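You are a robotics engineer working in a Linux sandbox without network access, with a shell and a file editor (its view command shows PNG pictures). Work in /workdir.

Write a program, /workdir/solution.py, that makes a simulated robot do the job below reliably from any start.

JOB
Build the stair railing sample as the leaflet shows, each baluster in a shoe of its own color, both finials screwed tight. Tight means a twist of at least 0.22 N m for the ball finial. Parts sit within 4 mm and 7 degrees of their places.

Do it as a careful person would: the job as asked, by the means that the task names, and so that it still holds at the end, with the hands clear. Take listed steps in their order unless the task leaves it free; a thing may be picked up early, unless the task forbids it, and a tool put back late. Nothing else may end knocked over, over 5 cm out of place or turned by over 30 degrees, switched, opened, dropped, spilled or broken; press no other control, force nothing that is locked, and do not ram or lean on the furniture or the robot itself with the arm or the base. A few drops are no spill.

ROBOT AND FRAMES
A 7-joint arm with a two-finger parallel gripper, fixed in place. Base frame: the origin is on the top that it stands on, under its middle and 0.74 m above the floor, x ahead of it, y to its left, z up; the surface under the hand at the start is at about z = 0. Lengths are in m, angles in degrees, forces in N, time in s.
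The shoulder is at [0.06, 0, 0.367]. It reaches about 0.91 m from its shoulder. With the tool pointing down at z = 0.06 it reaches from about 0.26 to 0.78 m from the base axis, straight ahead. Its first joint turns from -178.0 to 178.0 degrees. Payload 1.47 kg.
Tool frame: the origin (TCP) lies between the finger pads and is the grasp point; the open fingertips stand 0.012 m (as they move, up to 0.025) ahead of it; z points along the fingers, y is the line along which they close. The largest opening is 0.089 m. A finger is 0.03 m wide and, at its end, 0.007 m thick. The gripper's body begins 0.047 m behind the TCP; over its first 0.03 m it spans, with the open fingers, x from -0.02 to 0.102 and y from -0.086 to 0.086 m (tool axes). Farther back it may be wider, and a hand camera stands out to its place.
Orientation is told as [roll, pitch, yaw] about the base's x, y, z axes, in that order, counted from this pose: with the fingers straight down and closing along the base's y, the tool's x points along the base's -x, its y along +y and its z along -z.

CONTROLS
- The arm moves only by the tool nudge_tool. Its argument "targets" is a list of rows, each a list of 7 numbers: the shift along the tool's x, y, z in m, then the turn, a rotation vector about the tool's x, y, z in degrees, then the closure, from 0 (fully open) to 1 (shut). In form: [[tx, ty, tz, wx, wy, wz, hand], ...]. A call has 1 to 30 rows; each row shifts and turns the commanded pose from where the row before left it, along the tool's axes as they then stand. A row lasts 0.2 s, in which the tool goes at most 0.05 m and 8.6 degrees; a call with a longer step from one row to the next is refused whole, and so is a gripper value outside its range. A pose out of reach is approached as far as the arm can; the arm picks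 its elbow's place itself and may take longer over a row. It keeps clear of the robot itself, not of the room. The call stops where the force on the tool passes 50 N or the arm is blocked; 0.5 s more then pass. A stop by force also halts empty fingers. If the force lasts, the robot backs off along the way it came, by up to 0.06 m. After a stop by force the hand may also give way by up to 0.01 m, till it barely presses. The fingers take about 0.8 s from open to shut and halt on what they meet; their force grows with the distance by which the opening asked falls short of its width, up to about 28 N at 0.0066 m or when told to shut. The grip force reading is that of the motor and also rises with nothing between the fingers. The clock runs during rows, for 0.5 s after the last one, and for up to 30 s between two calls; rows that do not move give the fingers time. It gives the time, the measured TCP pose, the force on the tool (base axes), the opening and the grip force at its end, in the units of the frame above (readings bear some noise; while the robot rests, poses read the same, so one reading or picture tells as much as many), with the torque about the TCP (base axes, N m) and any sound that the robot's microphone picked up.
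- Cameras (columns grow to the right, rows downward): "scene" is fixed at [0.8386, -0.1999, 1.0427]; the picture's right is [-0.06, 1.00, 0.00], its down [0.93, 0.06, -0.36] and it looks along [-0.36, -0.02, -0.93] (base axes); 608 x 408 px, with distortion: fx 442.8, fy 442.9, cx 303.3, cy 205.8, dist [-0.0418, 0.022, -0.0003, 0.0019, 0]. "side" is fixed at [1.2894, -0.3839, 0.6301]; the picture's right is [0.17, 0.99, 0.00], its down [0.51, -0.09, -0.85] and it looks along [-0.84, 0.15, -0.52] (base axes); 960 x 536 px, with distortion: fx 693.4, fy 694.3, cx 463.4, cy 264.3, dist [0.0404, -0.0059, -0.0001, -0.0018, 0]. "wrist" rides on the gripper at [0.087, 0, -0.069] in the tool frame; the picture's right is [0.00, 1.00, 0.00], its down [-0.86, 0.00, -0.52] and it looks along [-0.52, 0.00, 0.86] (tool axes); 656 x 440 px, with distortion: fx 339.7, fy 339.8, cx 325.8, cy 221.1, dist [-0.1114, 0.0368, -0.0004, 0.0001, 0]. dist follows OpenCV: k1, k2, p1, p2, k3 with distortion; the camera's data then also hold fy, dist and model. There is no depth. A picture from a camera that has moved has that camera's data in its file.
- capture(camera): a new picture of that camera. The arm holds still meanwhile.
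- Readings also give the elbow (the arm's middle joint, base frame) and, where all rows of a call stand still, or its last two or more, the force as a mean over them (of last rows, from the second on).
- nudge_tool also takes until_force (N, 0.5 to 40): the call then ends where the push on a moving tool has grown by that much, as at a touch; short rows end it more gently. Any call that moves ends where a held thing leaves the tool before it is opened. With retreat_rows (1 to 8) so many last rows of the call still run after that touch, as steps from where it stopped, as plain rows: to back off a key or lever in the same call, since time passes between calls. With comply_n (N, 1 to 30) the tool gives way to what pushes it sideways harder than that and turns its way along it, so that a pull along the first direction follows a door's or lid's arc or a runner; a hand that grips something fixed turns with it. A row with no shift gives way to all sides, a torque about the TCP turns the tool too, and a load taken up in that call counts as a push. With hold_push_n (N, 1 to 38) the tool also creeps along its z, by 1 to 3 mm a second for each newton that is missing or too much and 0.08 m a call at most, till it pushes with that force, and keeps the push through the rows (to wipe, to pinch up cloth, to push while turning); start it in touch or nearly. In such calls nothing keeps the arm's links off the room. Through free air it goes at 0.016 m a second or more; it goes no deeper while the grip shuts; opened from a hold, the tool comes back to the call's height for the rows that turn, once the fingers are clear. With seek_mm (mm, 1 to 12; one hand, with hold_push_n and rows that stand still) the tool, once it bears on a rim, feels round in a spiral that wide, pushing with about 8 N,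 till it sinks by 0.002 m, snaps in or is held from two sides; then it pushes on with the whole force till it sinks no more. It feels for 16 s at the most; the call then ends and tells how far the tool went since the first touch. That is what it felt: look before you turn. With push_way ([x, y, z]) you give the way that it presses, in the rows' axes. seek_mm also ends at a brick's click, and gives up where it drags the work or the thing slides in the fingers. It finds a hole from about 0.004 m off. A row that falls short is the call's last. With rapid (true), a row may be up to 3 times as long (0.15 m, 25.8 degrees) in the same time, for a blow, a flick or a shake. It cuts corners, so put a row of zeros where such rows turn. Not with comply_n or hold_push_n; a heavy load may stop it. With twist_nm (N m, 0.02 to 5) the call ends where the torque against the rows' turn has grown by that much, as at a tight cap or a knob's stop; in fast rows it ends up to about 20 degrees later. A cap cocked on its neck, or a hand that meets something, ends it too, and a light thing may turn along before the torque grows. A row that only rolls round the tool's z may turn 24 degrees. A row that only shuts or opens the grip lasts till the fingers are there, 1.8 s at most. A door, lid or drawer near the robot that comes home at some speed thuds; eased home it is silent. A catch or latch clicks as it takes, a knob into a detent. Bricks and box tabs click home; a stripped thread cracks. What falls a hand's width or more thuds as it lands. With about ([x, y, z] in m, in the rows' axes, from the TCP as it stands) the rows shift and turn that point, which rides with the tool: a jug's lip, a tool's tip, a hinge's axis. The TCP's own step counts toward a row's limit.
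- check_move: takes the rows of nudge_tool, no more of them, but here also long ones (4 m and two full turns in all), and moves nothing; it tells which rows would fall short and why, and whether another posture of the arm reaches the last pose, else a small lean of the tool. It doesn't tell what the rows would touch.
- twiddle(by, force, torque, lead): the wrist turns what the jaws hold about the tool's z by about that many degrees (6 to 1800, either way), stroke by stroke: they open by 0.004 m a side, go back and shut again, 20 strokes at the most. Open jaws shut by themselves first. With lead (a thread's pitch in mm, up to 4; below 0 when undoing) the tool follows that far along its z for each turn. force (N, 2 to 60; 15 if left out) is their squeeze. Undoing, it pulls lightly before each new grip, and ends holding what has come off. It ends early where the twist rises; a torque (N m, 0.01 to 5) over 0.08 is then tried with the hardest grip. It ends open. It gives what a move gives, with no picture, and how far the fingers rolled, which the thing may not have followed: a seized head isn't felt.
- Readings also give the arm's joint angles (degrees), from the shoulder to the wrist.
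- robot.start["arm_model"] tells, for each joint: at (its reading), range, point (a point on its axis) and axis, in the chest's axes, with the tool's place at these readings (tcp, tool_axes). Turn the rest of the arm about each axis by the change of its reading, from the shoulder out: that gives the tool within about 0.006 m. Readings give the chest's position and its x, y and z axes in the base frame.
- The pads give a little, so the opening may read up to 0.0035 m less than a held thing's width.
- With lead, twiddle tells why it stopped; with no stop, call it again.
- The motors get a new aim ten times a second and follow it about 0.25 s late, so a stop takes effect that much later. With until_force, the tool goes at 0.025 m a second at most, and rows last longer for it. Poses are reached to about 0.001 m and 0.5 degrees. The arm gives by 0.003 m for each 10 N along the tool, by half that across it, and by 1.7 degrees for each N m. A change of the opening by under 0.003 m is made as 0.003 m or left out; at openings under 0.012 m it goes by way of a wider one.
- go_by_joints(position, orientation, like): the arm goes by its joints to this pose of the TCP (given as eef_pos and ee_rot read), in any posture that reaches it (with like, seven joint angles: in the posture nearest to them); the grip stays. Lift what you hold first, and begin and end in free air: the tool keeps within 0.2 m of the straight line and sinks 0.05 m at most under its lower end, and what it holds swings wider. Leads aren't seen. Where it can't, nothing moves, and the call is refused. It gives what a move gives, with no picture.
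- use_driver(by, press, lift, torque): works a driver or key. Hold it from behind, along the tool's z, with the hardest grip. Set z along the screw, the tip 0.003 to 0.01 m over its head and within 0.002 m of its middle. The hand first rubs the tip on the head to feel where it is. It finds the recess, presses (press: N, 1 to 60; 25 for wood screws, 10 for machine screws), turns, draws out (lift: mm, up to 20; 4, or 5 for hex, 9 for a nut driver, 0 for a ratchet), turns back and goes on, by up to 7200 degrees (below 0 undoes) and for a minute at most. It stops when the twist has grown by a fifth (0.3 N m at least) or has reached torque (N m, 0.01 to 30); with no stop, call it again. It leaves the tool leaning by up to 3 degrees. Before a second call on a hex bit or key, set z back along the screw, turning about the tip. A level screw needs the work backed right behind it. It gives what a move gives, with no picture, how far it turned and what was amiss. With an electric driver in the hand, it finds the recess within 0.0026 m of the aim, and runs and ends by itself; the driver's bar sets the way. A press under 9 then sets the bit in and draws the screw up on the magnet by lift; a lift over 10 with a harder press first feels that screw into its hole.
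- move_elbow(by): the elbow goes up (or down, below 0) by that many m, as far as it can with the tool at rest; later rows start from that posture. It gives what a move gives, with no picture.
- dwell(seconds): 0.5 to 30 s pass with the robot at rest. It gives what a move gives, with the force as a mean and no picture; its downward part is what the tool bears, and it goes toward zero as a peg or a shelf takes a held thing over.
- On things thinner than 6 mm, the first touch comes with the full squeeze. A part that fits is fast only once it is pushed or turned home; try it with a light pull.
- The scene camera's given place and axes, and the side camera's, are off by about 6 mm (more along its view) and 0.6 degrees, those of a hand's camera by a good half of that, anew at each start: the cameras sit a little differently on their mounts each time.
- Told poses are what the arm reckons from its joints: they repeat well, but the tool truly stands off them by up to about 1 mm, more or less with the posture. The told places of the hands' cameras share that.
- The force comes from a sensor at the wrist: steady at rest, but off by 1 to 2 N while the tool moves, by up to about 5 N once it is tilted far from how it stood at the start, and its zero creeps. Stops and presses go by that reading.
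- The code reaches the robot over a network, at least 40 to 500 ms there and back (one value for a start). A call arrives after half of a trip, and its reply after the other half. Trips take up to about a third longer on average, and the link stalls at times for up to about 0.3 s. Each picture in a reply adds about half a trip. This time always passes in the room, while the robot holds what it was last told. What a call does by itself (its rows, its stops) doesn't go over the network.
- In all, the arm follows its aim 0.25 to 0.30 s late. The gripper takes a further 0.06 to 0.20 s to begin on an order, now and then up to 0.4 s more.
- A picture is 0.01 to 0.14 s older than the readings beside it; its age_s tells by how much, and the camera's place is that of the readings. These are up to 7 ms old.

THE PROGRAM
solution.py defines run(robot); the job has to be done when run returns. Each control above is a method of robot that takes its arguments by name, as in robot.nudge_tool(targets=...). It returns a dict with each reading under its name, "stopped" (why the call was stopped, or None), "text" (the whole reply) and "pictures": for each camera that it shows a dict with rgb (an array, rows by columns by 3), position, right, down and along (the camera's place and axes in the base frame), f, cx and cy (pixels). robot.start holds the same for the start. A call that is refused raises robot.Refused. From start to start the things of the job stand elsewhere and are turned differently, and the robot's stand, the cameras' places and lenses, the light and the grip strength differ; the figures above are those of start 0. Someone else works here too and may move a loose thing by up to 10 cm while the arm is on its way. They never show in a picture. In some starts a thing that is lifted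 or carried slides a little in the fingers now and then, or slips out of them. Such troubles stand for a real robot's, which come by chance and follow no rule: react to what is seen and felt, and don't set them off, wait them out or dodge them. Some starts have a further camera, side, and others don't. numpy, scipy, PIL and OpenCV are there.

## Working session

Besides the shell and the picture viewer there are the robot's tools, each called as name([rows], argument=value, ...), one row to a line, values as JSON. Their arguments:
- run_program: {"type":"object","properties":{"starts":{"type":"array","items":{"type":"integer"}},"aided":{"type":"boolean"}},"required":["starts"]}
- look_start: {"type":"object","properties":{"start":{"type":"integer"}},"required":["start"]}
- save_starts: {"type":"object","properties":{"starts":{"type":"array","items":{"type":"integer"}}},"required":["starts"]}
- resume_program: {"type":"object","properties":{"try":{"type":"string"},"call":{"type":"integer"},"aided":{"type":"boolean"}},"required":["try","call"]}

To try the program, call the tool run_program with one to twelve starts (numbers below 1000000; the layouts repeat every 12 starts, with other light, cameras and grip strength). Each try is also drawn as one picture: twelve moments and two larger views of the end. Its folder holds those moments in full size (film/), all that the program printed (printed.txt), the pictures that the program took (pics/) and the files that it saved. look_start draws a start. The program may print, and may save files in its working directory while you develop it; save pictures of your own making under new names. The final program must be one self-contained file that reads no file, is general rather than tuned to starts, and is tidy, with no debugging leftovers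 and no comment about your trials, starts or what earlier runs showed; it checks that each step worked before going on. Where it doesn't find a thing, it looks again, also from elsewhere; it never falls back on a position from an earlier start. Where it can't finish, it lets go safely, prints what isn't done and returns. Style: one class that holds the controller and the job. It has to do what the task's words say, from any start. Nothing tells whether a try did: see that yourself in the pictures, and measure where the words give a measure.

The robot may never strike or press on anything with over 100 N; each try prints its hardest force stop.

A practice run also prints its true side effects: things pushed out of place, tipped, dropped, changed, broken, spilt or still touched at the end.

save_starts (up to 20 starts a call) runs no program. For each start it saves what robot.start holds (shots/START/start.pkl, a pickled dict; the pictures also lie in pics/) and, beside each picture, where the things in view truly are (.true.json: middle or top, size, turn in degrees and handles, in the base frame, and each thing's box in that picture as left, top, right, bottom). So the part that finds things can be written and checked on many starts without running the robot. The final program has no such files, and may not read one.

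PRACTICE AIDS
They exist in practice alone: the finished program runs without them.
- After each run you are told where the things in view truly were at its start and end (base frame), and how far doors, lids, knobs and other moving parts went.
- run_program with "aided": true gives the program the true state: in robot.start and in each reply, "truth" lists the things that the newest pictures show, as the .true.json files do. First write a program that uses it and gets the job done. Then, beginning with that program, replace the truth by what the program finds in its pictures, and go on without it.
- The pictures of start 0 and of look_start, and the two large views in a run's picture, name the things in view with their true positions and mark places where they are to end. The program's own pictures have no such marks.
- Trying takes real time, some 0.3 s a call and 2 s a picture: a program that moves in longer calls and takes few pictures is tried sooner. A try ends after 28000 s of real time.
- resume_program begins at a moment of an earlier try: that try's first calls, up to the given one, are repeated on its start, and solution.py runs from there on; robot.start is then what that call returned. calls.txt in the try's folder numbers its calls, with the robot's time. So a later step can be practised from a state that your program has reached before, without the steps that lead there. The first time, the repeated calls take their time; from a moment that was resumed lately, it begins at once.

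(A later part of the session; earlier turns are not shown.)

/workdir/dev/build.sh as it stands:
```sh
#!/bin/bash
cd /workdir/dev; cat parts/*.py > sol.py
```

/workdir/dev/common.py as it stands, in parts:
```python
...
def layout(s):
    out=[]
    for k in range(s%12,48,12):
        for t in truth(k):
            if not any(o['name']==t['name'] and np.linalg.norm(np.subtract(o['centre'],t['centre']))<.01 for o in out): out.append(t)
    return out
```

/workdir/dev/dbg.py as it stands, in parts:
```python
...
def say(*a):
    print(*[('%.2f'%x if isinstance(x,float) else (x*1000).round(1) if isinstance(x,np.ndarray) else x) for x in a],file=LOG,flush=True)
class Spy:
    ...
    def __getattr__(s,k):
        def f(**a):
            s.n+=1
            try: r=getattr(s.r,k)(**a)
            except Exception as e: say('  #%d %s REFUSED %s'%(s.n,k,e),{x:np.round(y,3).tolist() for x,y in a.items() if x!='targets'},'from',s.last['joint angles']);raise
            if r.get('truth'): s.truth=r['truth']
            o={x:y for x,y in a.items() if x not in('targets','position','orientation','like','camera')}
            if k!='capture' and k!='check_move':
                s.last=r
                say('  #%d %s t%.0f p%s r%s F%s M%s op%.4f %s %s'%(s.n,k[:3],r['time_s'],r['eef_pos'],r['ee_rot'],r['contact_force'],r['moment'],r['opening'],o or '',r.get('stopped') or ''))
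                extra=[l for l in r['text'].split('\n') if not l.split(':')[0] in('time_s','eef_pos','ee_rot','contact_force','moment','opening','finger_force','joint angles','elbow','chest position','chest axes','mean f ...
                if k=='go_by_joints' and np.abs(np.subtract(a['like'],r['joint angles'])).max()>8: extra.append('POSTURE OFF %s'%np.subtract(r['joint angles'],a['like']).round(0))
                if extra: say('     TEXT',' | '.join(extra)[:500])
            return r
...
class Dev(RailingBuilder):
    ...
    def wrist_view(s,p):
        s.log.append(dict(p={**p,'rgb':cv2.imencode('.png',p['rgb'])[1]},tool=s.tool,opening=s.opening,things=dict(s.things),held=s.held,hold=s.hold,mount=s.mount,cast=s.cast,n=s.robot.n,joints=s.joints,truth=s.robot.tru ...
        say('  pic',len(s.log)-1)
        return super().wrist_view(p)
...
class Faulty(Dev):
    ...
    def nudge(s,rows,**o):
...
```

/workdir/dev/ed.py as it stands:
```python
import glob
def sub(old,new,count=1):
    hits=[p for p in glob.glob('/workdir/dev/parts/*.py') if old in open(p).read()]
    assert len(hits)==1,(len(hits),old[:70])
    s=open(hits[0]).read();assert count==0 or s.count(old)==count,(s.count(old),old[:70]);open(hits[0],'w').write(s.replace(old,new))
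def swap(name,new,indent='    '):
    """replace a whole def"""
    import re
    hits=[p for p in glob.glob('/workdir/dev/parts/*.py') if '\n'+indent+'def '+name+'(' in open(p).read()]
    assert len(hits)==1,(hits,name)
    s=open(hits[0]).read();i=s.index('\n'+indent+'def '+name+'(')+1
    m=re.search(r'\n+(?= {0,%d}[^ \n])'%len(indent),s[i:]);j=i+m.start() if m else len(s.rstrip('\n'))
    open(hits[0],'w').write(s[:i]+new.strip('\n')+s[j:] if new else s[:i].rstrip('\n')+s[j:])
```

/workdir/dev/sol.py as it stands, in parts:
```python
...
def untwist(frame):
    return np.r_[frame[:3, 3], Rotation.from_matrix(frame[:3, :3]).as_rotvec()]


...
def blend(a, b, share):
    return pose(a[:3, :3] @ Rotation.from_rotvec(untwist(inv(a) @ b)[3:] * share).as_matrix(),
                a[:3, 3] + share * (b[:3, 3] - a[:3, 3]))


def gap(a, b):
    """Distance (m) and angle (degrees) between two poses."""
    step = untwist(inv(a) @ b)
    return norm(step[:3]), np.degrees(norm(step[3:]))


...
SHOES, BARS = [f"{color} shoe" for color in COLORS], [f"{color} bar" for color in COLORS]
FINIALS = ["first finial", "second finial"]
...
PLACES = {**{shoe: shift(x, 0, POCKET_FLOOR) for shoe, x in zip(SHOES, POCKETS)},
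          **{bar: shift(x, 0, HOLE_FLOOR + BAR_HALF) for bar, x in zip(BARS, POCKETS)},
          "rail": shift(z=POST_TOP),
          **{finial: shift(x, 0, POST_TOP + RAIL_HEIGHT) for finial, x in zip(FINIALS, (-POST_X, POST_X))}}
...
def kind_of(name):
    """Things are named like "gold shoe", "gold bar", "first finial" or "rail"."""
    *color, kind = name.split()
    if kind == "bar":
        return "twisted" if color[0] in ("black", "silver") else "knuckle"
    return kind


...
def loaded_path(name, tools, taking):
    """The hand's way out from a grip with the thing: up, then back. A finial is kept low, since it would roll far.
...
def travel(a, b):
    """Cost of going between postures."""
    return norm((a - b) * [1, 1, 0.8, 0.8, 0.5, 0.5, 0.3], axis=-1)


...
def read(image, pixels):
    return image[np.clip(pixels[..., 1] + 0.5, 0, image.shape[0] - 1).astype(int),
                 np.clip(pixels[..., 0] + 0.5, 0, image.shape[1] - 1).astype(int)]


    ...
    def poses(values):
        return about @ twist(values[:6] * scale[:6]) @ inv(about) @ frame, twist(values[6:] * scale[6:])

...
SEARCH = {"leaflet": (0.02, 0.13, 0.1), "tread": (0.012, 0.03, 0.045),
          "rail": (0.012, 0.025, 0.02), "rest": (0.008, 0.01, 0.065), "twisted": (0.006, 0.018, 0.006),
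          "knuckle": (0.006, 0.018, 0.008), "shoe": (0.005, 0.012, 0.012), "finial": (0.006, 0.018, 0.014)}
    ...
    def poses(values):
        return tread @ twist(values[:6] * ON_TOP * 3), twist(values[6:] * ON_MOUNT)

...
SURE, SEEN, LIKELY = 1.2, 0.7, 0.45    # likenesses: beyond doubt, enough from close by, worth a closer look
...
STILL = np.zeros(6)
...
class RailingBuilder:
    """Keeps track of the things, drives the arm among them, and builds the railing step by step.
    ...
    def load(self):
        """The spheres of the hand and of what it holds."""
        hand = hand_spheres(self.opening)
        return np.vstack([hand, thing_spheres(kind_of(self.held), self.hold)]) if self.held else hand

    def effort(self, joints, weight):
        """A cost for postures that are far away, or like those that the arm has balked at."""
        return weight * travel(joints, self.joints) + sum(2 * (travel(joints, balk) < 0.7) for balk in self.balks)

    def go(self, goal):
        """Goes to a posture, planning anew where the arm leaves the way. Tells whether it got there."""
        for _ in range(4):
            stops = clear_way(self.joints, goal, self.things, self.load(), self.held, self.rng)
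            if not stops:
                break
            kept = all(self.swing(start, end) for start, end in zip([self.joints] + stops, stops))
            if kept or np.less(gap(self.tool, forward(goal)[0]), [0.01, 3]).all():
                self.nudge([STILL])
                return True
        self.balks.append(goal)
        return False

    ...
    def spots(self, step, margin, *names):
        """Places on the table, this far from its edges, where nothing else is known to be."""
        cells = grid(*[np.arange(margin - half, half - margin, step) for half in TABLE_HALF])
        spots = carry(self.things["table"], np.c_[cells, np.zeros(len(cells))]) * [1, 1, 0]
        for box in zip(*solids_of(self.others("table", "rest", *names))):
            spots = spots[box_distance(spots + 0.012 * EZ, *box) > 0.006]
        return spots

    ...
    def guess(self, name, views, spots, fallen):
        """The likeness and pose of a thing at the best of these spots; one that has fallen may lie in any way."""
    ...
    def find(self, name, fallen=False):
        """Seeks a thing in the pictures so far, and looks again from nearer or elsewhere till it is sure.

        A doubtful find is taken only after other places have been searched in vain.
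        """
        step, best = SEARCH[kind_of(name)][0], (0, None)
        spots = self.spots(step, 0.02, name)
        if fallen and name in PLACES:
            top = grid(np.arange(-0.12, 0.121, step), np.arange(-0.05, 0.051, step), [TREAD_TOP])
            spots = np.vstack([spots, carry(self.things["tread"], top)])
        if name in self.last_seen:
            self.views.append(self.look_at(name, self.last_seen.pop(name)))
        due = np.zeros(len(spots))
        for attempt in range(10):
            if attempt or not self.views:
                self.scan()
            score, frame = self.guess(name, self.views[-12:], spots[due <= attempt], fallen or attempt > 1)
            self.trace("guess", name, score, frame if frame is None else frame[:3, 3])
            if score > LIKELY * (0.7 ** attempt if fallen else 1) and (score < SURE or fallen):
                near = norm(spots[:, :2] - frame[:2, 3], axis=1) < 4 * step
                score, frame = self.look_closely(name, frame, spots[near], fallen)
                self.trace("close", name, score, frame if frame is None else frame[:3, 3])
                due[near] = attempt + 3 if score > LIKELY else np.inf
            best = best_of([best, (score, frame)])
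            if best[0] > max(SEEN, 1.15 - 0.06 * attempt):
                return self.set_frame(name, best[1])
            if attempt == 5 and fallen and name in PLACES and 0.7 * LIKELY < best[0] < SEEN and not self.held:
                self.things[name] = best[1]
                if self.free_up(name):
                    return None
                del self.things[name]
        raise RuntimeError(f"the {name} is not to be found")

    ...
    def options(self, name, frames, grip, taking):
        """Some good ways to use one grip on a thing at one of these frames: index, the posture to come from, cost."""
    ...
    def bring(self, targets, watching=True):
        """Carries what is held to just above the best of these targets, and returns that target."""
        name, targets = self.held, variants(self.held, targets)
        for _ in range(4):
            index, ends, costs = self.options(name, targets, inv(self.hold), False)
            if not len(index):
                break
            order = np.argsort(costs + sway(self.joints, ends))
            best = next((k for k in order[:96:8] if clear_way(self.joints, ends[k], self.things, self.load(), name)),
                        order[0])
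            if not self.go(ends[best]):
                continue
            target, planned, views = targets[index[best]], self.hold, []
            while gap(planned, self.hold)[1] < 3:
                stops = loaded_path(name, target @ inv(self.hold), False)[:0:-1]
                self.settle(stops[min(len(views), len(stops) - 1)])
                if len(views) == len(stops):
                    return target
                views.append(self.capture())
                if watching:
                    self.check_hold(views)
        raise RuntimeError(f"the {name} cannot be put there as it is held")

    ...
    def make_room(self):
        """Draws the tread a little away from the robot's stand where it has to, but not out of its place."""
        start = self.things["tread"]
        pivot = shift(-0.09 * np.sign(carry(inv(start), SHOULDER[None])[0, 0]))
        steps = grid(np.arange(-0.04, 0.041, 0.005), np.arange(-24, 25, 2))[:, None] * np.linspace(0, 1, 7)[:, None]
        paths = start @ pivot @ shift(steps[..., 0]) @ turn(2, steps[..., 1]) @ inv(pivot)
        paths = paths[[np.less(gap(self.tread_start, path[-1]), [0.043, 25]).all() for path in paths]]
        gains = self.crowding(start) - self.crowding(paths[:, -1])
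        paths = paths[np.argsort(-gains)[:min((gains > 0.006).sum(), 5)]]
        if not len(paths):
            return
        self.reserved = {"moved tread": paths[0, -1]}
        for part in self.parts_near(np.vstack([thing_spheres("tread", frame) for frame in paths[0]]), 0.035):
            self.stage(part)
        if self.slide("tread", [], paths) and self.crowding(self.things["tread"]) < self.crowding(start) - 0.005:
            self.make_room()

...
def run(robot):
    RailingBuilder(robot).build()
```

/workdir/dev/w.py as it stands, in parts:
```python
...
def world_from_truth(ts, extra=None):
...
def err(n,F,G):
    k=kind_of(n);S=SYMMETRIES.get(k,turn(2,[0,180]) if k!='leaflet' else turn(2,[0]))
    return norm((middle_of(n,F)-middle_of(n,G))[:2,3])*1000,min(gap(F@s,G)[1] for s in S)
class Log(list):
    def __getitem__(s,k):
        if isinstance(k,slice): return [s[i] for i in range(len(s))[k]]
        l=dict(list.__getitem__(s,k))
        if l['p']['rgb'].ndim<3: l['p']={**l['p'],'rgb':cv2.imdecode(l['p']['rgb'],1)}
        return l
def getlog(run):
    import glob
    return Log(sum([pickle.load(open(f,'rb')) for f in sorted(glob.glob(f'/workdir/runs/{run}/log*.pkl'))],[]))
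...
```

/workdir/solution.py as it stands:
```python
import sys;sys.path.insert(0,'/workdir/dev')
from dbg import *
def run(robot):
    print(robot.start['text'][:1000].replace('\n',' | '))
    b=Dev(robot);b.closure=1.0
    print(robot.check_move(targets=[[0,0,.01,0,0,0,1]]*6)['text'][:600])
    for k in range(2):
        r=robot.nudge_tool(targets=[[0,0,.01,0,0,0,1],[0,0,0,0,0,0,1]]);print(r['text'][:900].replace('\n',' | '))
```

```bash
cd /workdir/dev; cat > e_c.py <<'E'
from ed import *
swap('glide','''
    def rows_through(self, targets, pace):
        rows, here = [], self.tool
        for target in targets:
            distance, angle = gap(here, target)
            count = int(max(distance / pace, angle / (250 * pace))) + 1
            frames = [blend(here, target, k / count) for k in range(count + 1)]
            rows += [untwist(inv(a) @ b) * [1, 1, 1, *[180 / np.pi] * 3] for a, b in zip(frames, frames[1:])]
            here = target
        return rows

    def can_glide(self, targets):
        """Whether the arm, as it stands, could move the tool straight through these poses."""
        rows = [[*map(float, row), float(self.closure)] for row in self.rows_through(targets, 0.02)[:30]]
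        if "short by" in self.robot.check_move(targets=rows)["text"]:
            self.balks.append(self.joints)
            return False
        return True

    def glide(self, *targets, pace=0.02, **options):
        """Straight moves of the tool through these poses. Returns why the arm stopped, if it did."""
        rows = self.rows_through(targets, pace) + ([] if options else [STILL])
        for start in range(0, len(rows), 30):
            stopped = self.nudge(rows[start:start + 30], **options)
            if stopped:
                return stopped
        return None
''')
sub('''        for _ in range(4):
            index, ends, costs = self.options(name, targets''','''        for _ in range(8):
            index, ends, costs = self.options(name, targets''')
sub('''            if not self.go(ends[best]):
                continue
            target, planned, views = targets[index[best]], self.hold, []
''','''            target, planned, views = targets[index[best]], self.hold, []
            if not self.go(ends[best]) or not self.can_glide(loaded_path(name, target @ inv(planned), False)[::-1]):
                continue
''')
sub("sum(2 * (travel(joints, balk) < 0.7)","sum(3 * (travel(joints, balk) < 0.7)")
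sub("[0.043, 25]","[0.041, 25]")
E
python3 e_c.py; sh build.sh; python3 - <<'E'
s=open('dbg.py').read()
s=s.replace("            if k!='capture' and k!='check_move':","            if k=='check_move' and 'short by' in r['text']: say('  CHECK',r['text'][:200])\n            if k!='capture' and k!='check_move':")
open('dbg.py','w').write(s)
E
cat > n9.py <<'E'
# regression of the survey on logged pictures
from w import *
import glob,os,types,sys
from multiprocessing import Pool
def one(run):
    L=getlog(run);s=int(run.split('start')[1]);b=RailingBuilder(types.SimpleNamespace(start=load(s%12)))
    k=next(i for i in range(len(L)) if 'rail' in list.__getitem__(L,i)['things']);e=L[k]
    b.mount,b.cast,b.mount_doubt=e['mount'],e['cast'],.002;b.things={n:e['things'][n] for n in('stand','table','leaflet','tread')}
    V=[]
    for l in L[:10]: b.tool,b.opening=l['tool'],l['opening'];V.append(b.wrist_view(l['p']))
    W=world_from_truth(layout(s),1);o=run[9:]+':'
    for n in ["rail", "gold bar", "copper bar", "rest", "black bar", "silver bar", *SHOES, *FINIALS]:
        sc,F=b.guess(n,V,b.spots(SEARCH[kind_of(n)][0],.02,n),False);b.things[n]=F
        er=min(err(n,F,W[m])[0] for m in (['left finial','right finial'] if 'finial' in n else [n]))
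        o+=' %.1f'%sc+('(%s %d)'%(n,er) if er>3 or sc<.9 else '')
    return o
if __name__=='__main__':
    cv2.setNumThreads(1)
    for r in Pool(2).imap(one,['034_start63','034_start64','034_start61','043_start91','043_start92','043_start94','040_start78','040_start79','040_start81','040_start83']): print(r,flush=True)
E
time OMP_NUM_THREADS=1 python3 n9.py
```

```text
63: 1.6 1.5 1.3 1.0 2.1 1.8 1.5 1.8 1.2 1.6 1.7 1.5
64: 1.6 1.6 1.4 1.2 2.2 1.8 1.5 1.7 1.3 1.7 1.7 1.6
61: 1.7 1.6 1.4 1.4 1.7 2.1 1.5 1.7 0.8(silver shoe 0) 1.7 1.6 1.7
91: 1.6 1.5 1.3 1.1 1.7 1.8 1.4 1.7 1.3 1.6 1.6 1.5
92: 1.4 1.6 1.4 1.2 1.5 2.0 1.4 1.7 1.2 1.5 1.5 1.4
94: 1.7 1.4 1.5 1.3 1.9 2.2 1.5 1.7 1.1 1.6 1.4 1.5
78: 1.5 1.5 1.3 1.1 1.8 1.6 1.4 1.7 1.3 1.6 1.5 1.5
79: 1.5 1.5 1.1 0.9 1.9 1.9 1.2 1.6 0.5(silver shoe 370) 1.5 1.4 1.0
81: 1.7 1.5 1.5 1.3 1.8 2.1 1.7 1.7 1.2 1.7 1.7 1.6
83: 1.6 1.7 1.5 1.2 1.9 2.1 1.6 1.7 1.2 1.6 1.5 1.5
real	6m41.802s
user	13m2.396s
sys	0m5.906s
```

```bash
cd /workdir/dev; python3 - <<'E'
from ed import *
sub('''        step, best = SEARCH[kind_of(name)][0], (0, None)
        spots = self.spots(step, 0.02, name)
        if fallen and name in PLACES:''','''        step, best, dropped = SEARCH[kind_of(name)][0], (0, None), fallen and name in PLACES
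        spots = self.spots(step, 0.02, name)
        if dropped:''')
sub("max(SEEN, 1.15 - 0.06 * attempt)","max(SEEN, 1 + 0.15 * dropped - 0.06 * attempt)")
sub("attempt == 5 and fallen and name in PLACES and","attempt == 5 and dropped and")
E
sh build.sh; f=../runs/043_start91/log.txt; grep -E "^TROUBLE|^\* (close|guess|slide).*(bar|rest)|OFF|^  pic" $f | awk '/pic/{p=$2;next}{print p, $0}' | cut -c1-100 | sed -n 7,22p
```

```text
10 * guess silver bar 1.99 [ 713.  -518.4   18. ]
14   OFF rest [ 18.8 -10.2   0. ] tilt 0
44 * slide rest [   60.     60.      0.      0.      0.  -1570.8] inf
44 * slide rest [  60.    60.     0.     0.     0.  1570.8] 9.62
46   OFF rest [ 9.  18.9  0. ] tilt 0
46   OFF silver bar [-127.   100.4    0. ] tilt 90
46 * guess gold bar 1.66 [ 563.2 -464.1   18. ]
46 * guess copper bar 1.67 [ 519.6 -558.2   18. ]
46 * guess rest 1.39 [ 551.5 -489.2    0. ]
46 * guess black bar 1.06 [ 541.6 -511.4   18. ]
47 * close black bar 1.52 [ 541.4 -511.    18. ]
54 * slide rest [-30. -30.   0.   0.   0.  -0.] 6.72
56   OFF silver bar [-112.    61.4    0. ] tilt 90
56 * guess gold bar 1.68 [ 578.1 -503.    18. ]
56 * guess copper bar 0.98 [ 535.  -597.3   18. ]
57 * close copper bar 1.45 [ 535.1 -598.1   18. ]
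```

```bash
cd /workdir/dev; ls; ls parts; wc -l parts/*.py; grep -n "lying" parts/*.py
```

```text
__pycache__
along.pkl
at.sh
b1.py
b2.py
b3.py
b4.py
bench.pkl
build.sh
common.py
cp.py
d1.py
d2.py
d3.py
d4.py
dbg.py
e1.py
e2.py
e3.py
e_a.py
e_b.py
e_c.py
ed.py
explib.py
final.py
gb.pkl
h1.py
h2.py
h3.py
h4.py
k1.py
k10.py
k11.py
k12.py
k13.py
k14.py
k15.py
k16.py
k17.py
k18.py
k19.py
k2.py
k20.py
k21.py
k22.py
k23.py
k24.py
k25.py
k25.sh
k26.py
k27.py
k28.py
k29.py
k3.py
k30.py
k31.py
k32.py
k33.py
k34.py
k35.py
k36.py
k37.py
k38.py
k39.py
k4.py
k40.py
k41.py
k42.py
k5.py
k6.py
k7.py
k8.py
k9.py
kin0.py
lay.py
lg.sh
m1.py
m2.py
m3.py
m4.py
mkres.py
mont.py
n1.py
n2.py
n3.py
n4.py
n5.py
n6.py
n7.py
n8.py
n9.py
o1.txt
o2.txt
p1.py
p2.py
p3.py
p4.py
parts
parts_022
parts_025
parts_031
parts_039
parts_041
parts_old
peek.py
sh.py
show.py
sl.py
sl2.py
sl3.py
sol.py
st.py
state_a.pkl
state_b.pkl
state_c.pkl
state_d.pkl
state_e.pkl
state_f.pkl
state_g.pkl
t1.py
t10.py
t11.py
t12.py
t13.py
t2.py
t3.py
t4.py
t5.py
t6.py
t7.py
t8.py
t9.py
tips.pkl
v1.py
v2.py
v3.py
v4.py
v5.py
v6.py
v7.py
v8.py
v9.py
w.py
wrap.py
wrapf.py
x2.pkl
00_head.py
10_geom.py
20_kin.py
30_shapes.py
40_plan.py
50_vision.py
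60_control.py
65_find.py
70_handle.py
80_job.py
99_run.py
    13 parts/00_head.py
    76 parts/10_geom.py
    81 parts/20_kin.py
   154 parts/30_shapes.py
   276 parts/40_plan.py
   540 parts/50_vision.py
   228 parts/60_control.py
   163 parts/65_find.py
   402 parts/70_handle.py
   279 parts/80_job.py
     4 parts/99_run.py
  2216 total
parts/40_plan.py:43:    """Grips on a lying finial's foot and crown, for where there is no room at its sides."""
parts/50_vision.py:290:def search(score, spots, lying, step, degrees):
parts/50_vision.py:291:    """The pose that scores best, from each way of lying at each spot, narrowed down in rounds."""
parts/50_vision.py:292:    places, lying = np.repeat(spots, len(lying), 0), np.tile(lying, (len(spots), 1, 1))
parts/50_vision.py:293:    scores = score(pose(None, places) @ lying, 30)
parts/50_vision.py:298:        places, lying = places[best] + jitter * [step, step, 0], turn(2, degrees * jitter[:, 2]) @ lying[best]
parts/50_vision.py:299:        scores = score(pose(None, places) @ lying, 100)
parts/50_vision.py:301:    return pose(None, places[best]) @ lying[best]
parts/50_vision.py:440:    """Seeks a thing, lying in one of these ways, at the spots that show its color. Returns likeness and pose."""
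parts/50_vision.py:495:    spots, lying = carry(tread, grid(steps, steps, [0])), [(turn(2, heading(tread)), 10, 0)]
parts/50_vision.py:496:    seen = [project(view, carry(detect([view], "tread", spots, solids, lying)[1], marks)) for view in views]
parts/65_find.py:31:            lying = turn(2, heading(self.things["rest"])) @ RESTING[kind][0][0]
parts/65_find.py:32:            found = detect(views, name, across, solids, [(lying, 20, 0)])
parts/70_handle.py:192:        """A few frames for a thing, lying in this way, that have room around them and are easy to reach.
parts/80_job.py:42:        lying = [bar for bar in BARS if (np.abs(on_rest @ self.things[bar])[:3, 3] < [0.1, 0.04, 0.004]).all()]
parts/80_job.py:43:        if name in lying:
parts/80_job.py:44:            return self.draw_near("rest", lying)
```

```bash
cd /workdir/dev; cat final.py; cat build.sh; cat wrap.py
```

```text
import re,ast
s=open('/workdir/dev/sol.py').read()
s=s.replace('''
    def trace(self, *values):
        pass
''','')
s=re.sub(r'\n *self\.trace\(.*\)(?=\n)','',s)
assert 'trace' not in s
tree=ast.parse(s)
open('/workdir/solution.py','w').write(s)
names=[n.name for n in ast.walk(tree) if isinstance(n,ast.FunctionDef)]+[t.id for n in tree.body if isinstance(n,ast.Assign) for x in n.targets for t in ast.walk(x) if isinstance(t,ast.Name)]
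print('unused',[n for n in names if len(re.findall(r'\b%s\b'%n,s))<2])
for f in ast.walk(tree):
    if isinstance(f,ast.FunctionDef):
        st={t.id for t in ast.walk(f) if isinstance(t,ast.Name) and isinstance(t.ctx,ast.Store)}|{a.arg for a in f.args.args};ld={t.id for t in ast.walk(f) if isinstance(t,ast.Name) and isinstance(t.ctx,ast.Load)}
        if st-ld-{'_','self'}: print(f.name,st-ld)
for i,l in enumerate(s.split('\n')):
    if len(l)>120: print(i+1,l.strip())
print(s.count('\n'),'lines')
#!/bin/bash
cd /workdir/dev; cat parts/*.py > sol.py
import sys;sys.path.insert(0,'/workdir/dev')
from dbg import *
import traceback
def run(robot):
    sol.print=lambda t:None if t.startswith('Trouble') else print(t[:60])
    b=Dev(robot)
    try: b.build()
    except Exception as e: print(traceback.format_exc()[-900:])
    finally: b.dump();say('END cpu %.0f'%time.process_time())
```

```bash
cd /workdir/dev; cat parts/80_job.py parts/65_find.py
```

```text
    # ------------------------------------------------------------ the job

    def unbuilt(self):
        return [name for name in PLACES if name not in self.placed]

    def pair_finials(self):
        """The finials are alike. The one farther back is kept for the second post, which the arm cannot get around."""
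        tread = self.things["tread"]
        frames = sorted((self.things[name] for name in FINIALS), key=lambda frame: (inv(tread) @ frame)[1, 3])
        self.things.update(zip(FINIALS, frames))

    def clear_tread(self, name):
        """Moves other loose parts away that have come to lie on the tread near a part's place."""
        place = self.things["tread"] @ PLACES[name]
        for part in self.parts_near(thing_spheres(kind_of(name), place), 0.06):
            if part != name and self.things[part][2, 3] > TREAD_TOP - 0.005 and not self.move_aside(part):
                self.lose(part, place[:3, 3])
                raise RuntimeError(f"the {part} lies in the way")

    def fetch(self, name):
        """Takes a part so that it can be put in its place, after making it ready for as long as that helps."""
        (grips, costs, families), place = GRIPS[kind_of(name)], self.things["tread"] @ PLACES[name]
        putting, before = (costs + self.rate(name, variants(name, place), grips, families, False)).min(), np.inf
        for attempt in range(7):
            cost, grip, posture, steady = self.choose_grip(name, GRIPS[kind_of(name)], place)
            easy = cost < max(EASY, putting + EASY / 2)
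            if easy and steady or before - 1 < cost < np.inf or attempt == 6:
                break
            staged = name in SMALL and attempt < 3 and self.stage(name, steadily=True)
            if not staged and (easy or not self.make_ready(name)):
                break
            before = cost
        if np.isinf(cost):
            self.lose(name, self.things[name][:3, 3])
            raise RuntimeError(f"there is no grip on the {name}")
        self.take(name, grip, posture)

    def make_ready(self, name):
        """Moves a part to where it is easier to take. Tells whether there was a way to."""
        on_rest = inv(self.things["rest"] @ shift(z=0.018))
        lying = [bar for bar in BARS if (np.abs(on_rest @ self.things[bar])[:3, 3] < [0.1, 0.04, 0.004]).all()]
        if name in lying:
            return self.draw_near("rest", lying)
        return self.move_aside(name) or self.pull_out(name) or self.free_up(name)

    def move_aside(self, name):
        return self.stage(name) or name == "rail" and self.draw_near(name, [name])

    def free_up(self, name):
        """Moves a loose part away that hems this one in, and finds it anew. Tells whether there was a way to."""
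        frame = self.things[name]
        for part in self.parts_near(thing_spheres(kind_of(name), frame), 0.015):
            if part != name and self.move_aside(part):
                self.lose(name, frame[:3, 3])
                self.find(name, fallen=True)
                return True
        return False

    def is_begun(self, name):
        """Whether a part has been left on or in its place."""
        if name not in self.things:
            return False
        offsets = inv(self.things["tread"] @ PLACES[name]) @ variants(name, self.things[name])
        return any(np.less(gap(offset, shift(z=max(offset[2, 3], 0))), [0.004, 10]).all() for offset in offsets)

    def grasp_anew(self, name):
        """Takes hold of a part that has been left on or in its place, without lifting it."""
        grips, costs, _ = GRIPS[kind_of(name)]
        frames = variants(name, self.things[name])
        for grip in grips[np.argsort(costs + self.tightness(name, frames, grips, False).min(0))[:40]]:
            way, starts, strain = self.options(name, frames, grip, False)
            if len(way) and fitting(name, grip[None])[0]:
                best = np.argmin(strain)
                return self.grasp(name, SYMMETRIES[kind_of(name)][way[best]] @ grip, starts[best])
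        raise RuntimeError(f"there is no grip on the {name}")

    def hoist(self):
        """Lifts the held finial to above its stud, after carrying it low to as far from the table's edge as can be."""
        name, grip, load, table = self.held, inv(self.hold), self.load(), self.things["table"]
        place = self.things["tread"] @ PLACES[name]
        _, tops, strain = self.options(name, variants(name, place), grip, False)
        angles, distances = grid(np.arange(0, 360, 20), [0.11, 0.14]).T
        spots = shift(*place[:2, 3], 0.008) @ turn(2, angles) @ shift(distances)
        inland = np.minimum(from_edge(table, spots[:, :3, 3]), 0.26)
        order = np.argsort(0.1 * norm(spots[:, :3, 3] - self.tool[:3, 3], axis=1) - inland)
        for spot, distance in zip(spots[order], inland[order]) if len(tops) else ():
            _, feet, costs = self.options(name, variants(name, spot), grip, False)
            onward = strain + sway(feet[:, None], tops)
            for k in np.argsort(costs + sway(self.joints, feet) + onward.min(1))[:40:10]:
                stops = clear_way(feet[k], tops[np.argmin(onward[k])], self.things, load, name)
                if (stops and from_edge(table, forward(np.array(stops))[0][:, :3, 3]).min() > distance - 0.015
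                        and clear_way(self.joints, feet[k], self.things, load, name)):
                    return self.go(feet[k]) and self.go(stops[-1])
        return False

    def line_up(self):
        """Brings the held part to just above its place."""
        name = self.held
        if name in BARS and self.opening > BAR_WIDTH + 0.0021:
            raise RuntimeError(f"the {name} is held by its corners")
        if name in FINIALS and self.tool[2, 3] < POST_TOP:
            self.hoist()
        place = inv(self.things["tread"]) @ self.bring(self.things["tread"] @ PLACES[name])
        if name in FINIALS and self.tool[2, 2] > -np.cos(np.radians(7)):
            raise RuntimeError(f"the {name} is held askew")
        self.confirm("tread")
        self.settle(shift(z=SEATS[kind_of(name)][0]) @ self.things["tread"] @ place @ inv(self.hold))

    def seat(self):
        """Lowers the held part into its place, feeling for that where it stops short. Returns the height left."""
        name = self.held
        height = self.tool[2, 3] - (self.tool @ self.hold)[2, 3] + PLACES[name][2, 3]
        self.lower(height, 5)
        before, seeks = np.inf, [] if name in BARS else [4, 6, 4]
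        while not self.slipped():
            short = self.tool[2, 3] - height
            self.trace("short", short * 1e3)
            if short < SEATS[kind_of(name)][1]:
                return short
            if short < before - 0.001:
                self.press(8, 6)
            elif seeks:
                self.press(8, 2, seek_mm=seeks.pop())
            else:
                break
            before = short
        raise RuntimeError(f"the {name} did not go into its place")

    def twiddle(self, degrees):
        """Turns the finial between the fingers. Returns how far down its thread that took it, and why it ended."""
        reply = self.robot.twiddle(by=degrees, force=15, torque=TIGHT, lead=float(np.sign(degrees) * 1000 * LEAD))
        stopped = self.note(reply)
        self.closure = 1 - self.opening / FULL_OPENING
        return LEAD * reply["fingers rolled"] / 360, stopped or ""

    def screw(self, height):
        """Turns the held finial down its stud by about this height, till it is tight."""
        name, self.held = self.held, None
        for _ in range(4):
            sunk, stopped = self.twiddle(1080)
            height -= sunk
            if stopped:
                break
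        if "twist" in stopped and height > 0.003:
            self.twiddle(-360)
        self.held = name
        if "twist" not in stopped or height > 0.003:
            self.let_go(shift(z=max(height, 0)) @ self.things["tread"] @ PLACES[name])
            raise RuntimeError(f"the {name} is not screwed home yet")

    def verify(self, name):
        """Makes sure, if need be from several sides, that a part sits in its place."""
        views, sitting = [], False
        for attempt in range(5):
            target = "tread" if sitting else name
            views.append(self.look_at(target, self.things[target], views) if attempt else self.capture())
            tracked = self.confirm("tread")
            score, share, frame = self.refit(name, self.things[name], CLOSE_BY)
            distance, angle = gap(self.things[name], frame)
            self.trace("sits", name, score, share, untwist(inv(self.things[name]) @ frame))
            sitting = sitting or score > SEEN and share > 0.3 and distance < 0.005 and angle < 7
            if sitting and (tracked or name in SHOES):
                break
        if not sitting:
            self.placed.remove(name)
            self.lose(name, self.things[name][:3, 3])
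            raise RuntimeError(f"the {name} does not show in its place")

    def install(self, name):
        """One attempt to build a part in."""
        begun = self.is_begun(name)
        if begun:
            self.grasp_anew(name)
        elif not self.held:
            self.clear_tread(name)
            self.fetch(name)
        self.fetched = True
        if not begun:
            self.line_up()
        height = self.seat()
        if name in FINIALS:
            self.screw(height)
        self.placed.append(name)
        self.bumps, self.balks = [], []
        self.let_go(self.tool @ self.hold)
        self.verify(name)

    def get_clear(self):
        """Notes what has slipped out of the hand, and draws the hand out of a tight spot."""
        self.nudge([STILL] * 3)
        if self.slipped():
            self.lose_around(self.held, (self.tool @ self.hold)[:3, 3])
            self.held = None
        if not self.held and self.closure == 1:
            self.set_opening(self.opening + PLAY)
        if clearance(self.tool, self.load(), solids_of(self.things)) < (0.01 if self.held else 0.03):
            way_out = shift(z=RISE[kind_of(self.held)]) @ self.tool if self.held else empty_path(self.tool)[-1]
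            self.glide(way_out, pace=0.01)

    def put_aside(self):
        """Sets what is held down out of the way; if it is held too oddly for that, just as it hangs."""
        load = self.load()
        hanging = shift(z=(load[:, 2] + load[:, 3]).max() + 0.002) @ DOWN @ self.hold
        for targets in [*self.stages(self.held), self.free_places(self.held, hanging)]:
            try:
                return self.set_down(targets)
            except RuntimeError:
                if self.slipped():
                    raise
        self.set_down(targets, watching=False)

    def review(self):
        """Makes sure that the parts which are built in, but not yet held by others, still sit in their places."""
        covered_shoes = [shoe for shoe, bar in zip(SHOES, BARS) if bar in self.placed]
        for name in [] if "rail" in self.placed else self.placed[::-1]:
            if name not in covered_shoes:
                self.verify(name)

    def recover(self, thoroughly):
        """Gets ready for another attempt after a step went wrong."""
        self.get_clear()
        for name in self.unbuilt()[:1]:
            if self.tread_start is not None and "tread" in self.things and name not in (*self.things, self.held):
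                self.find_on_place(name)
        if self.held and (thoroughly or not self.fetched):
            self.put_aside()
        if self.placed and thoroughly:
            self.find_missing(fallen=True)
            self.review()

    def work(self):
        """Does all that is still to be done."""
        if self.tread_start is None:
            self.survey()
        self.find_missing(fallen=True)
        if not self.placed and not self.held:
            self.make_room()
        for name in self.unbuilt():
            if name == FINIALS[0] and not self.held:
                self.restore_rest()
                self.pair_finials()
            self.install(name)
        self.restore_rest()
        if self.rest_stops:
            raise RuntimeError("the rest cannot be slid back")
        self.look_at("tread", self.things["tread"])

    def give_up(self):
        """Sets down what is still held, draws the hand back and tells what is not done."""
        try:
            self.get_clear()
            if self.held:
                self.put_aside()
        except (RuntimeError, self.robot.Refused):
            if self.held and not self.slipped():
                self.glide(shift(z=-self.tool[2, 3]) @ self.tool, pace=0.005, until_force=4)
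                self.let_go(self.tool @ self.hold)
        undone = [f"the {name} is not built in" for name in self.unbuilt()]
        undone += ["the baluster rest is not back in its place"] if self.rest_stops else []
        print(f"Not done: {'; '.join(undone) or 'the last look at the railing'}.")

    def build(self):
        """Works till the job is done, or till it has gone wrong too often."""
        setbacks = []
        while setbacks.count(len(self.placed)) < 10:
            try:
                if setbacks:
                    self.recover(setbacks.count(len(self.placed)) % 2 == 0)
                self.work()
                return print("The railing is built.")
            except (RuntimeError, self.robot.Refused) as trouble:
                print(f"Trouble: {trouble}.")
                self.trace("TROUBLE", trouble)
                setbacks += [len(self.placed)] * (3 if "not to be found" in str(trouble) else 1)
        self.give_up()

    def trace(self, *values):
        pass

    # ------------------------------------------------------------ finding

    def spots(self, step, margin, *names):
        """Places on the table, this far from its edges, where nothing else is known to be."""
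        cells = grid(*[np.arange(margin - half, half - margin, step) for half in TABLE_HALF])
        spots = carry(self.things["table"], np.c_[cells, np.zeros(len(cells))]) * [1, 1, 0]
        for box in zip(*solids_of(self.others("table", "rest", *names))):
            spots = spots[box_distance(spots + 0.012 * EZ, *box) > 0.006]
        return spots

    def search_anew(self, centre, spread):
        """Drops the pictures taken so far, and expects what is sought within about this spread of a place."""
        cells = self.spots(0.03, 0.03, "tread", *self.placed) + 0.015 * EZ
        if "tread" in self.things:
            cells[(np.abs(carry(inv(self.things["tread"]), cells)) < SOLIDS["tread"][0, 3:6] + EZ).all(1), 2] = 0.04
        self.views, self.cells = [], cells[norm(cells[:, :2] - SHOULDER[:2], axis=1) < 0.92]
        self.unseen = 1 / (1 + (norm(self.cells[:, :2] - centre[:2], axis=1) / spread) ** 4)

    def scan(self):
        """Adds a picture of the part of the table that has been seen the least."""
        self.views.append(self.look(self.cells, self.unseen, 0.38))
        self.unseen[self.in_sight(self.view.camera[None], self.cells, self.screens())[0]] *= 0.03

    def guess(self, name, views, spots, fallen):
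        """The likeness and pose of a thing at the best of these spots; one that has fallen may lie in any way."""
        kind, solids, found = kind_of(name), self.screens(name), (0, None)
        if name in BARS and "rest" in self.things:
            across = carry(self.things["rest"], grid(np.arange(-0.09, 0.091, 0.006), [-0.008, 0, 0.008], [0]))
            across = across[norm(across[:, None] - spots[::5], axis=2).min(1, initial=1) < 0.02]
            lying = turn(2, heading(self.things["rest"])) @ RESTING[kind][0][0]
            found = detect(views, name, across, solids, [(lying, 20, 0)])
        if found[0] < SURE:
            facing = turn(2, heading(self.things["table"]))
            restings = [(facing @ frame, span, doubt) for frame, span, doubt in RESTING[kind]]
            for level in (spots[spots[:, 2] < 0.01], spots[spots[:, 2] > 0.01]):
                found = best_of([found, detect(views, name, level, solids, restings if fallen else restings[:1])])
        return found

    def find_on_place(self, name):
        """Looks whether a part that got lost has come down on or in its own place."""
        kind, place = kind_of(name), self.things["tread"] @ PLACES[name]
        frames, views = shift(z=np.arange(0, SEATS[kind][0], 0.0015)) @ place, []
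        self.things[name] = frames[-1]
        for _ in range(2):
            views.append(self.look_at(name, place, views))
        del self.things[name]
        solids, shapes = self.screens(name), [thinned(SHAPES[kind], 100)] * 2
        frame = frames[np.argmax(agreement(views, name, frames, shapes, solids)[0])]
        fitted = fit(views, name, frame, middle_of(name, frame), CLOSE_BY, solids)[0]
        self.views += views
        self.trace("on place", name, match(views, name, fitted, solids), untwist(inv(place) @ fitted))
        if likeness(*match(views, name, fitted, solids)) > SEEN and np.less(gap(frame, fitted), [0.005, 7]).all():
            self.things[name] = frame

    def look_closely(self, name, frame, spots, fallen):
        """The likeness and pose of a thing at about this frame, from close by. One that fell may lean on another."""
        for _ in range(1 + fallen):
            self.views.append(self.look_at(name, frame, self.views[-1:]))
        found = [self.guess(name, self.views[-1 - fallen:], spots, True)]
        if fallen and name in PLACES and found[0][0] < 1:
            found.append(detect_leaning(self.views[-3:], name, frame, self.screens(name)))
        return best_of(found)

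    def find(self, name, fallen=False):
        """Seeks a thing in the pictures so far, and looks again from nearer or elsewhere till it is sure.

        A doubtful find is taken only after other places have been searched in vain.
        """
        step, best, dropped = SEARCH[kind_of(name)][0], (0, None), fallen and name in PLACES
        spots = self.spots(step, 0.02, name)
        if dropped:
            top = grid(np.arange(-0.12, 0.121, step), np.arange(-0.05, 0.051, step), [TREAD_TOP])
            spots = np.vstack([spots, carry(self.things["tread"], top)])
        if name in self.last_seen:
            self.views.append(self.look_at(name, self.last_seen.pop(name)))
        due = np.zeros(len(spots))
        for attempt in range(10):
            if attempt or not self.views:
                self.scan()
            score, frame = self.guess(name, self.views[-12:], spots[due <= attempt], fallen or attempt > 1)
            self.trace("guess", name, score, frame if frame is None else frame[:3, 3])
            if score > LIKELY * (0.7 ** attempt if fallen else 1) and (score < SURE or fallen):
                near = norm(spots[:, :2] - frame[:2, 3], axis=1) < 4 * step
                score, frame = self.look_closely(name, frame, spots[near], fallen)
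                self.trace("close", name, score, frame if frame is None else frame[:3, 3])
                due[near] = attempt + 3 if score > LIKELY else np.inf
            best = best_of([best, (score, frame)])
            if best[0] > max(SEEN, 1 + 0.15 * dropped - 0.06 * attempt):
                return self.set_frame(name, best[1])
            if attempt == 5 and dropped and 0.7 * LIKELY < best[0] < SEEN and not self.held:
                self.things[name] = best[1]
                if self.free_up(name):
                    return None
                del self.things[name]
        raise RuntimeError(f"the {name} is not to be found")

    def lose(self, name, place):
        """Forgets a thing that is no longer where it was; the search for it will begin around a place."""
        self.things.pop(name, None)
        self.search_anew(place, 0.12)

    def parts_near(self, spheres, distance):
        """The loose parts that lie within a distance of these spheres."""
        return [part for part, frame in self.others(*self.placed).items()
                if part in PLACES and clearance(np.eye(4), spheres, solids_of({part: frame}), distance) < distance]

    def lose_around(self, name, place):
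        """Forgets a thing, and the loose parts near a place too, since they may have been knocked."""
        for part in self.parts_near(np.array([[*place[:2], 0, 0]]), 0.11):
            self.last_seen[part] = self.things.pop(part)
        self.lose(name, place)

    def correct_mount(self, tread, change):
        self.things["tread"], self.mount, self.eye = tread, self.mount @ change, self.eye @ change
        for view in self.views:
            view.camera = view.camera @ change

    def calibrate(self):
        """Learns from views of the tread how the hand camera sits on its mount, and its color cast."""
        tread, views, solids = self.things["tread"], [], self.screens("tread")
        points = carry(tread, grid(np.linspace(-0.11, 0.11, 8), [-0.05, 0, 0.05], [TREAD_TOP + 0.002]))
        for _ in range(4):
            views.append(self.look(points, np.ones(len(points)), 0.24, unlike=views))
        self.views += views
        tread, change = detect_mount(views, tread, solids)
        self.correct_mount(tread, change)
        self.correct_mount(*fit(self.views, "tread", tread, tread, ON_TOP, solids, ON_MOUNT, (7, 5, 3, 2, 1.5, 1.5)))
        self.trace("calibrated", untwist(self.mount), match(views, "tread", self.things["tread"], solids)[0])
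        if match(views, "tread", self.things["tread"], solids)[0] < SURE:
            raise RuntimeError("the views of the tread do not agree")
        self.mount_doubt, self.cast = 0.002, np.median([view.cast for view in self.views], 0)
        for view in self.views:
            view.tint[..., :2] += view.cast - self.cast
            view.colors = {}

    def survey(self):
        """Finds the table and all that is on it. Till the tread's posts are known, the hand stays above them."""
        scene = self.room_view(self.robot.start["pictures"]["scene"])
        table = find_table([scene]) @ shift(y=-3 * WALL_MARGIN)
        self.things["table"] = shift(z=STUD_TOP) @ table
        self.search_anew(table[:3, 3], 2.0)
        self.views = [scene]
        self.find("leaflet")
        self.views = [self.view]
        for _ in range(3):
            self.scan()
        self.find("tread")
        self.things["table"] = table
        self.calibrate()
        for _ in range(2):
            self.scan()
        table = find_table(self.views + [scene])
        table = fit(self.views, "table", table, table, [0.02, 0.02, 0, 0, 0, 0.03], self.screens(),
                    reaches=(20, 12, 7, 4, 2, 2))[0]
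        self.things["table"], self.tread_start = table @ shift(y=-WALL_MARGIN), self.things["tread"]
        self.find_missing()

    def find_missing(self, fallen=False):
        """Finds the things whose places are not known, the plainest ones first."""
        for name in ["tread", "rail", "gold bar", "copper bar", "rest", "black bar", "silver bar", *SHOES, *FINIALS]:
            if name not in self.things and name != self.held:
                self.find(name, fallen)
```

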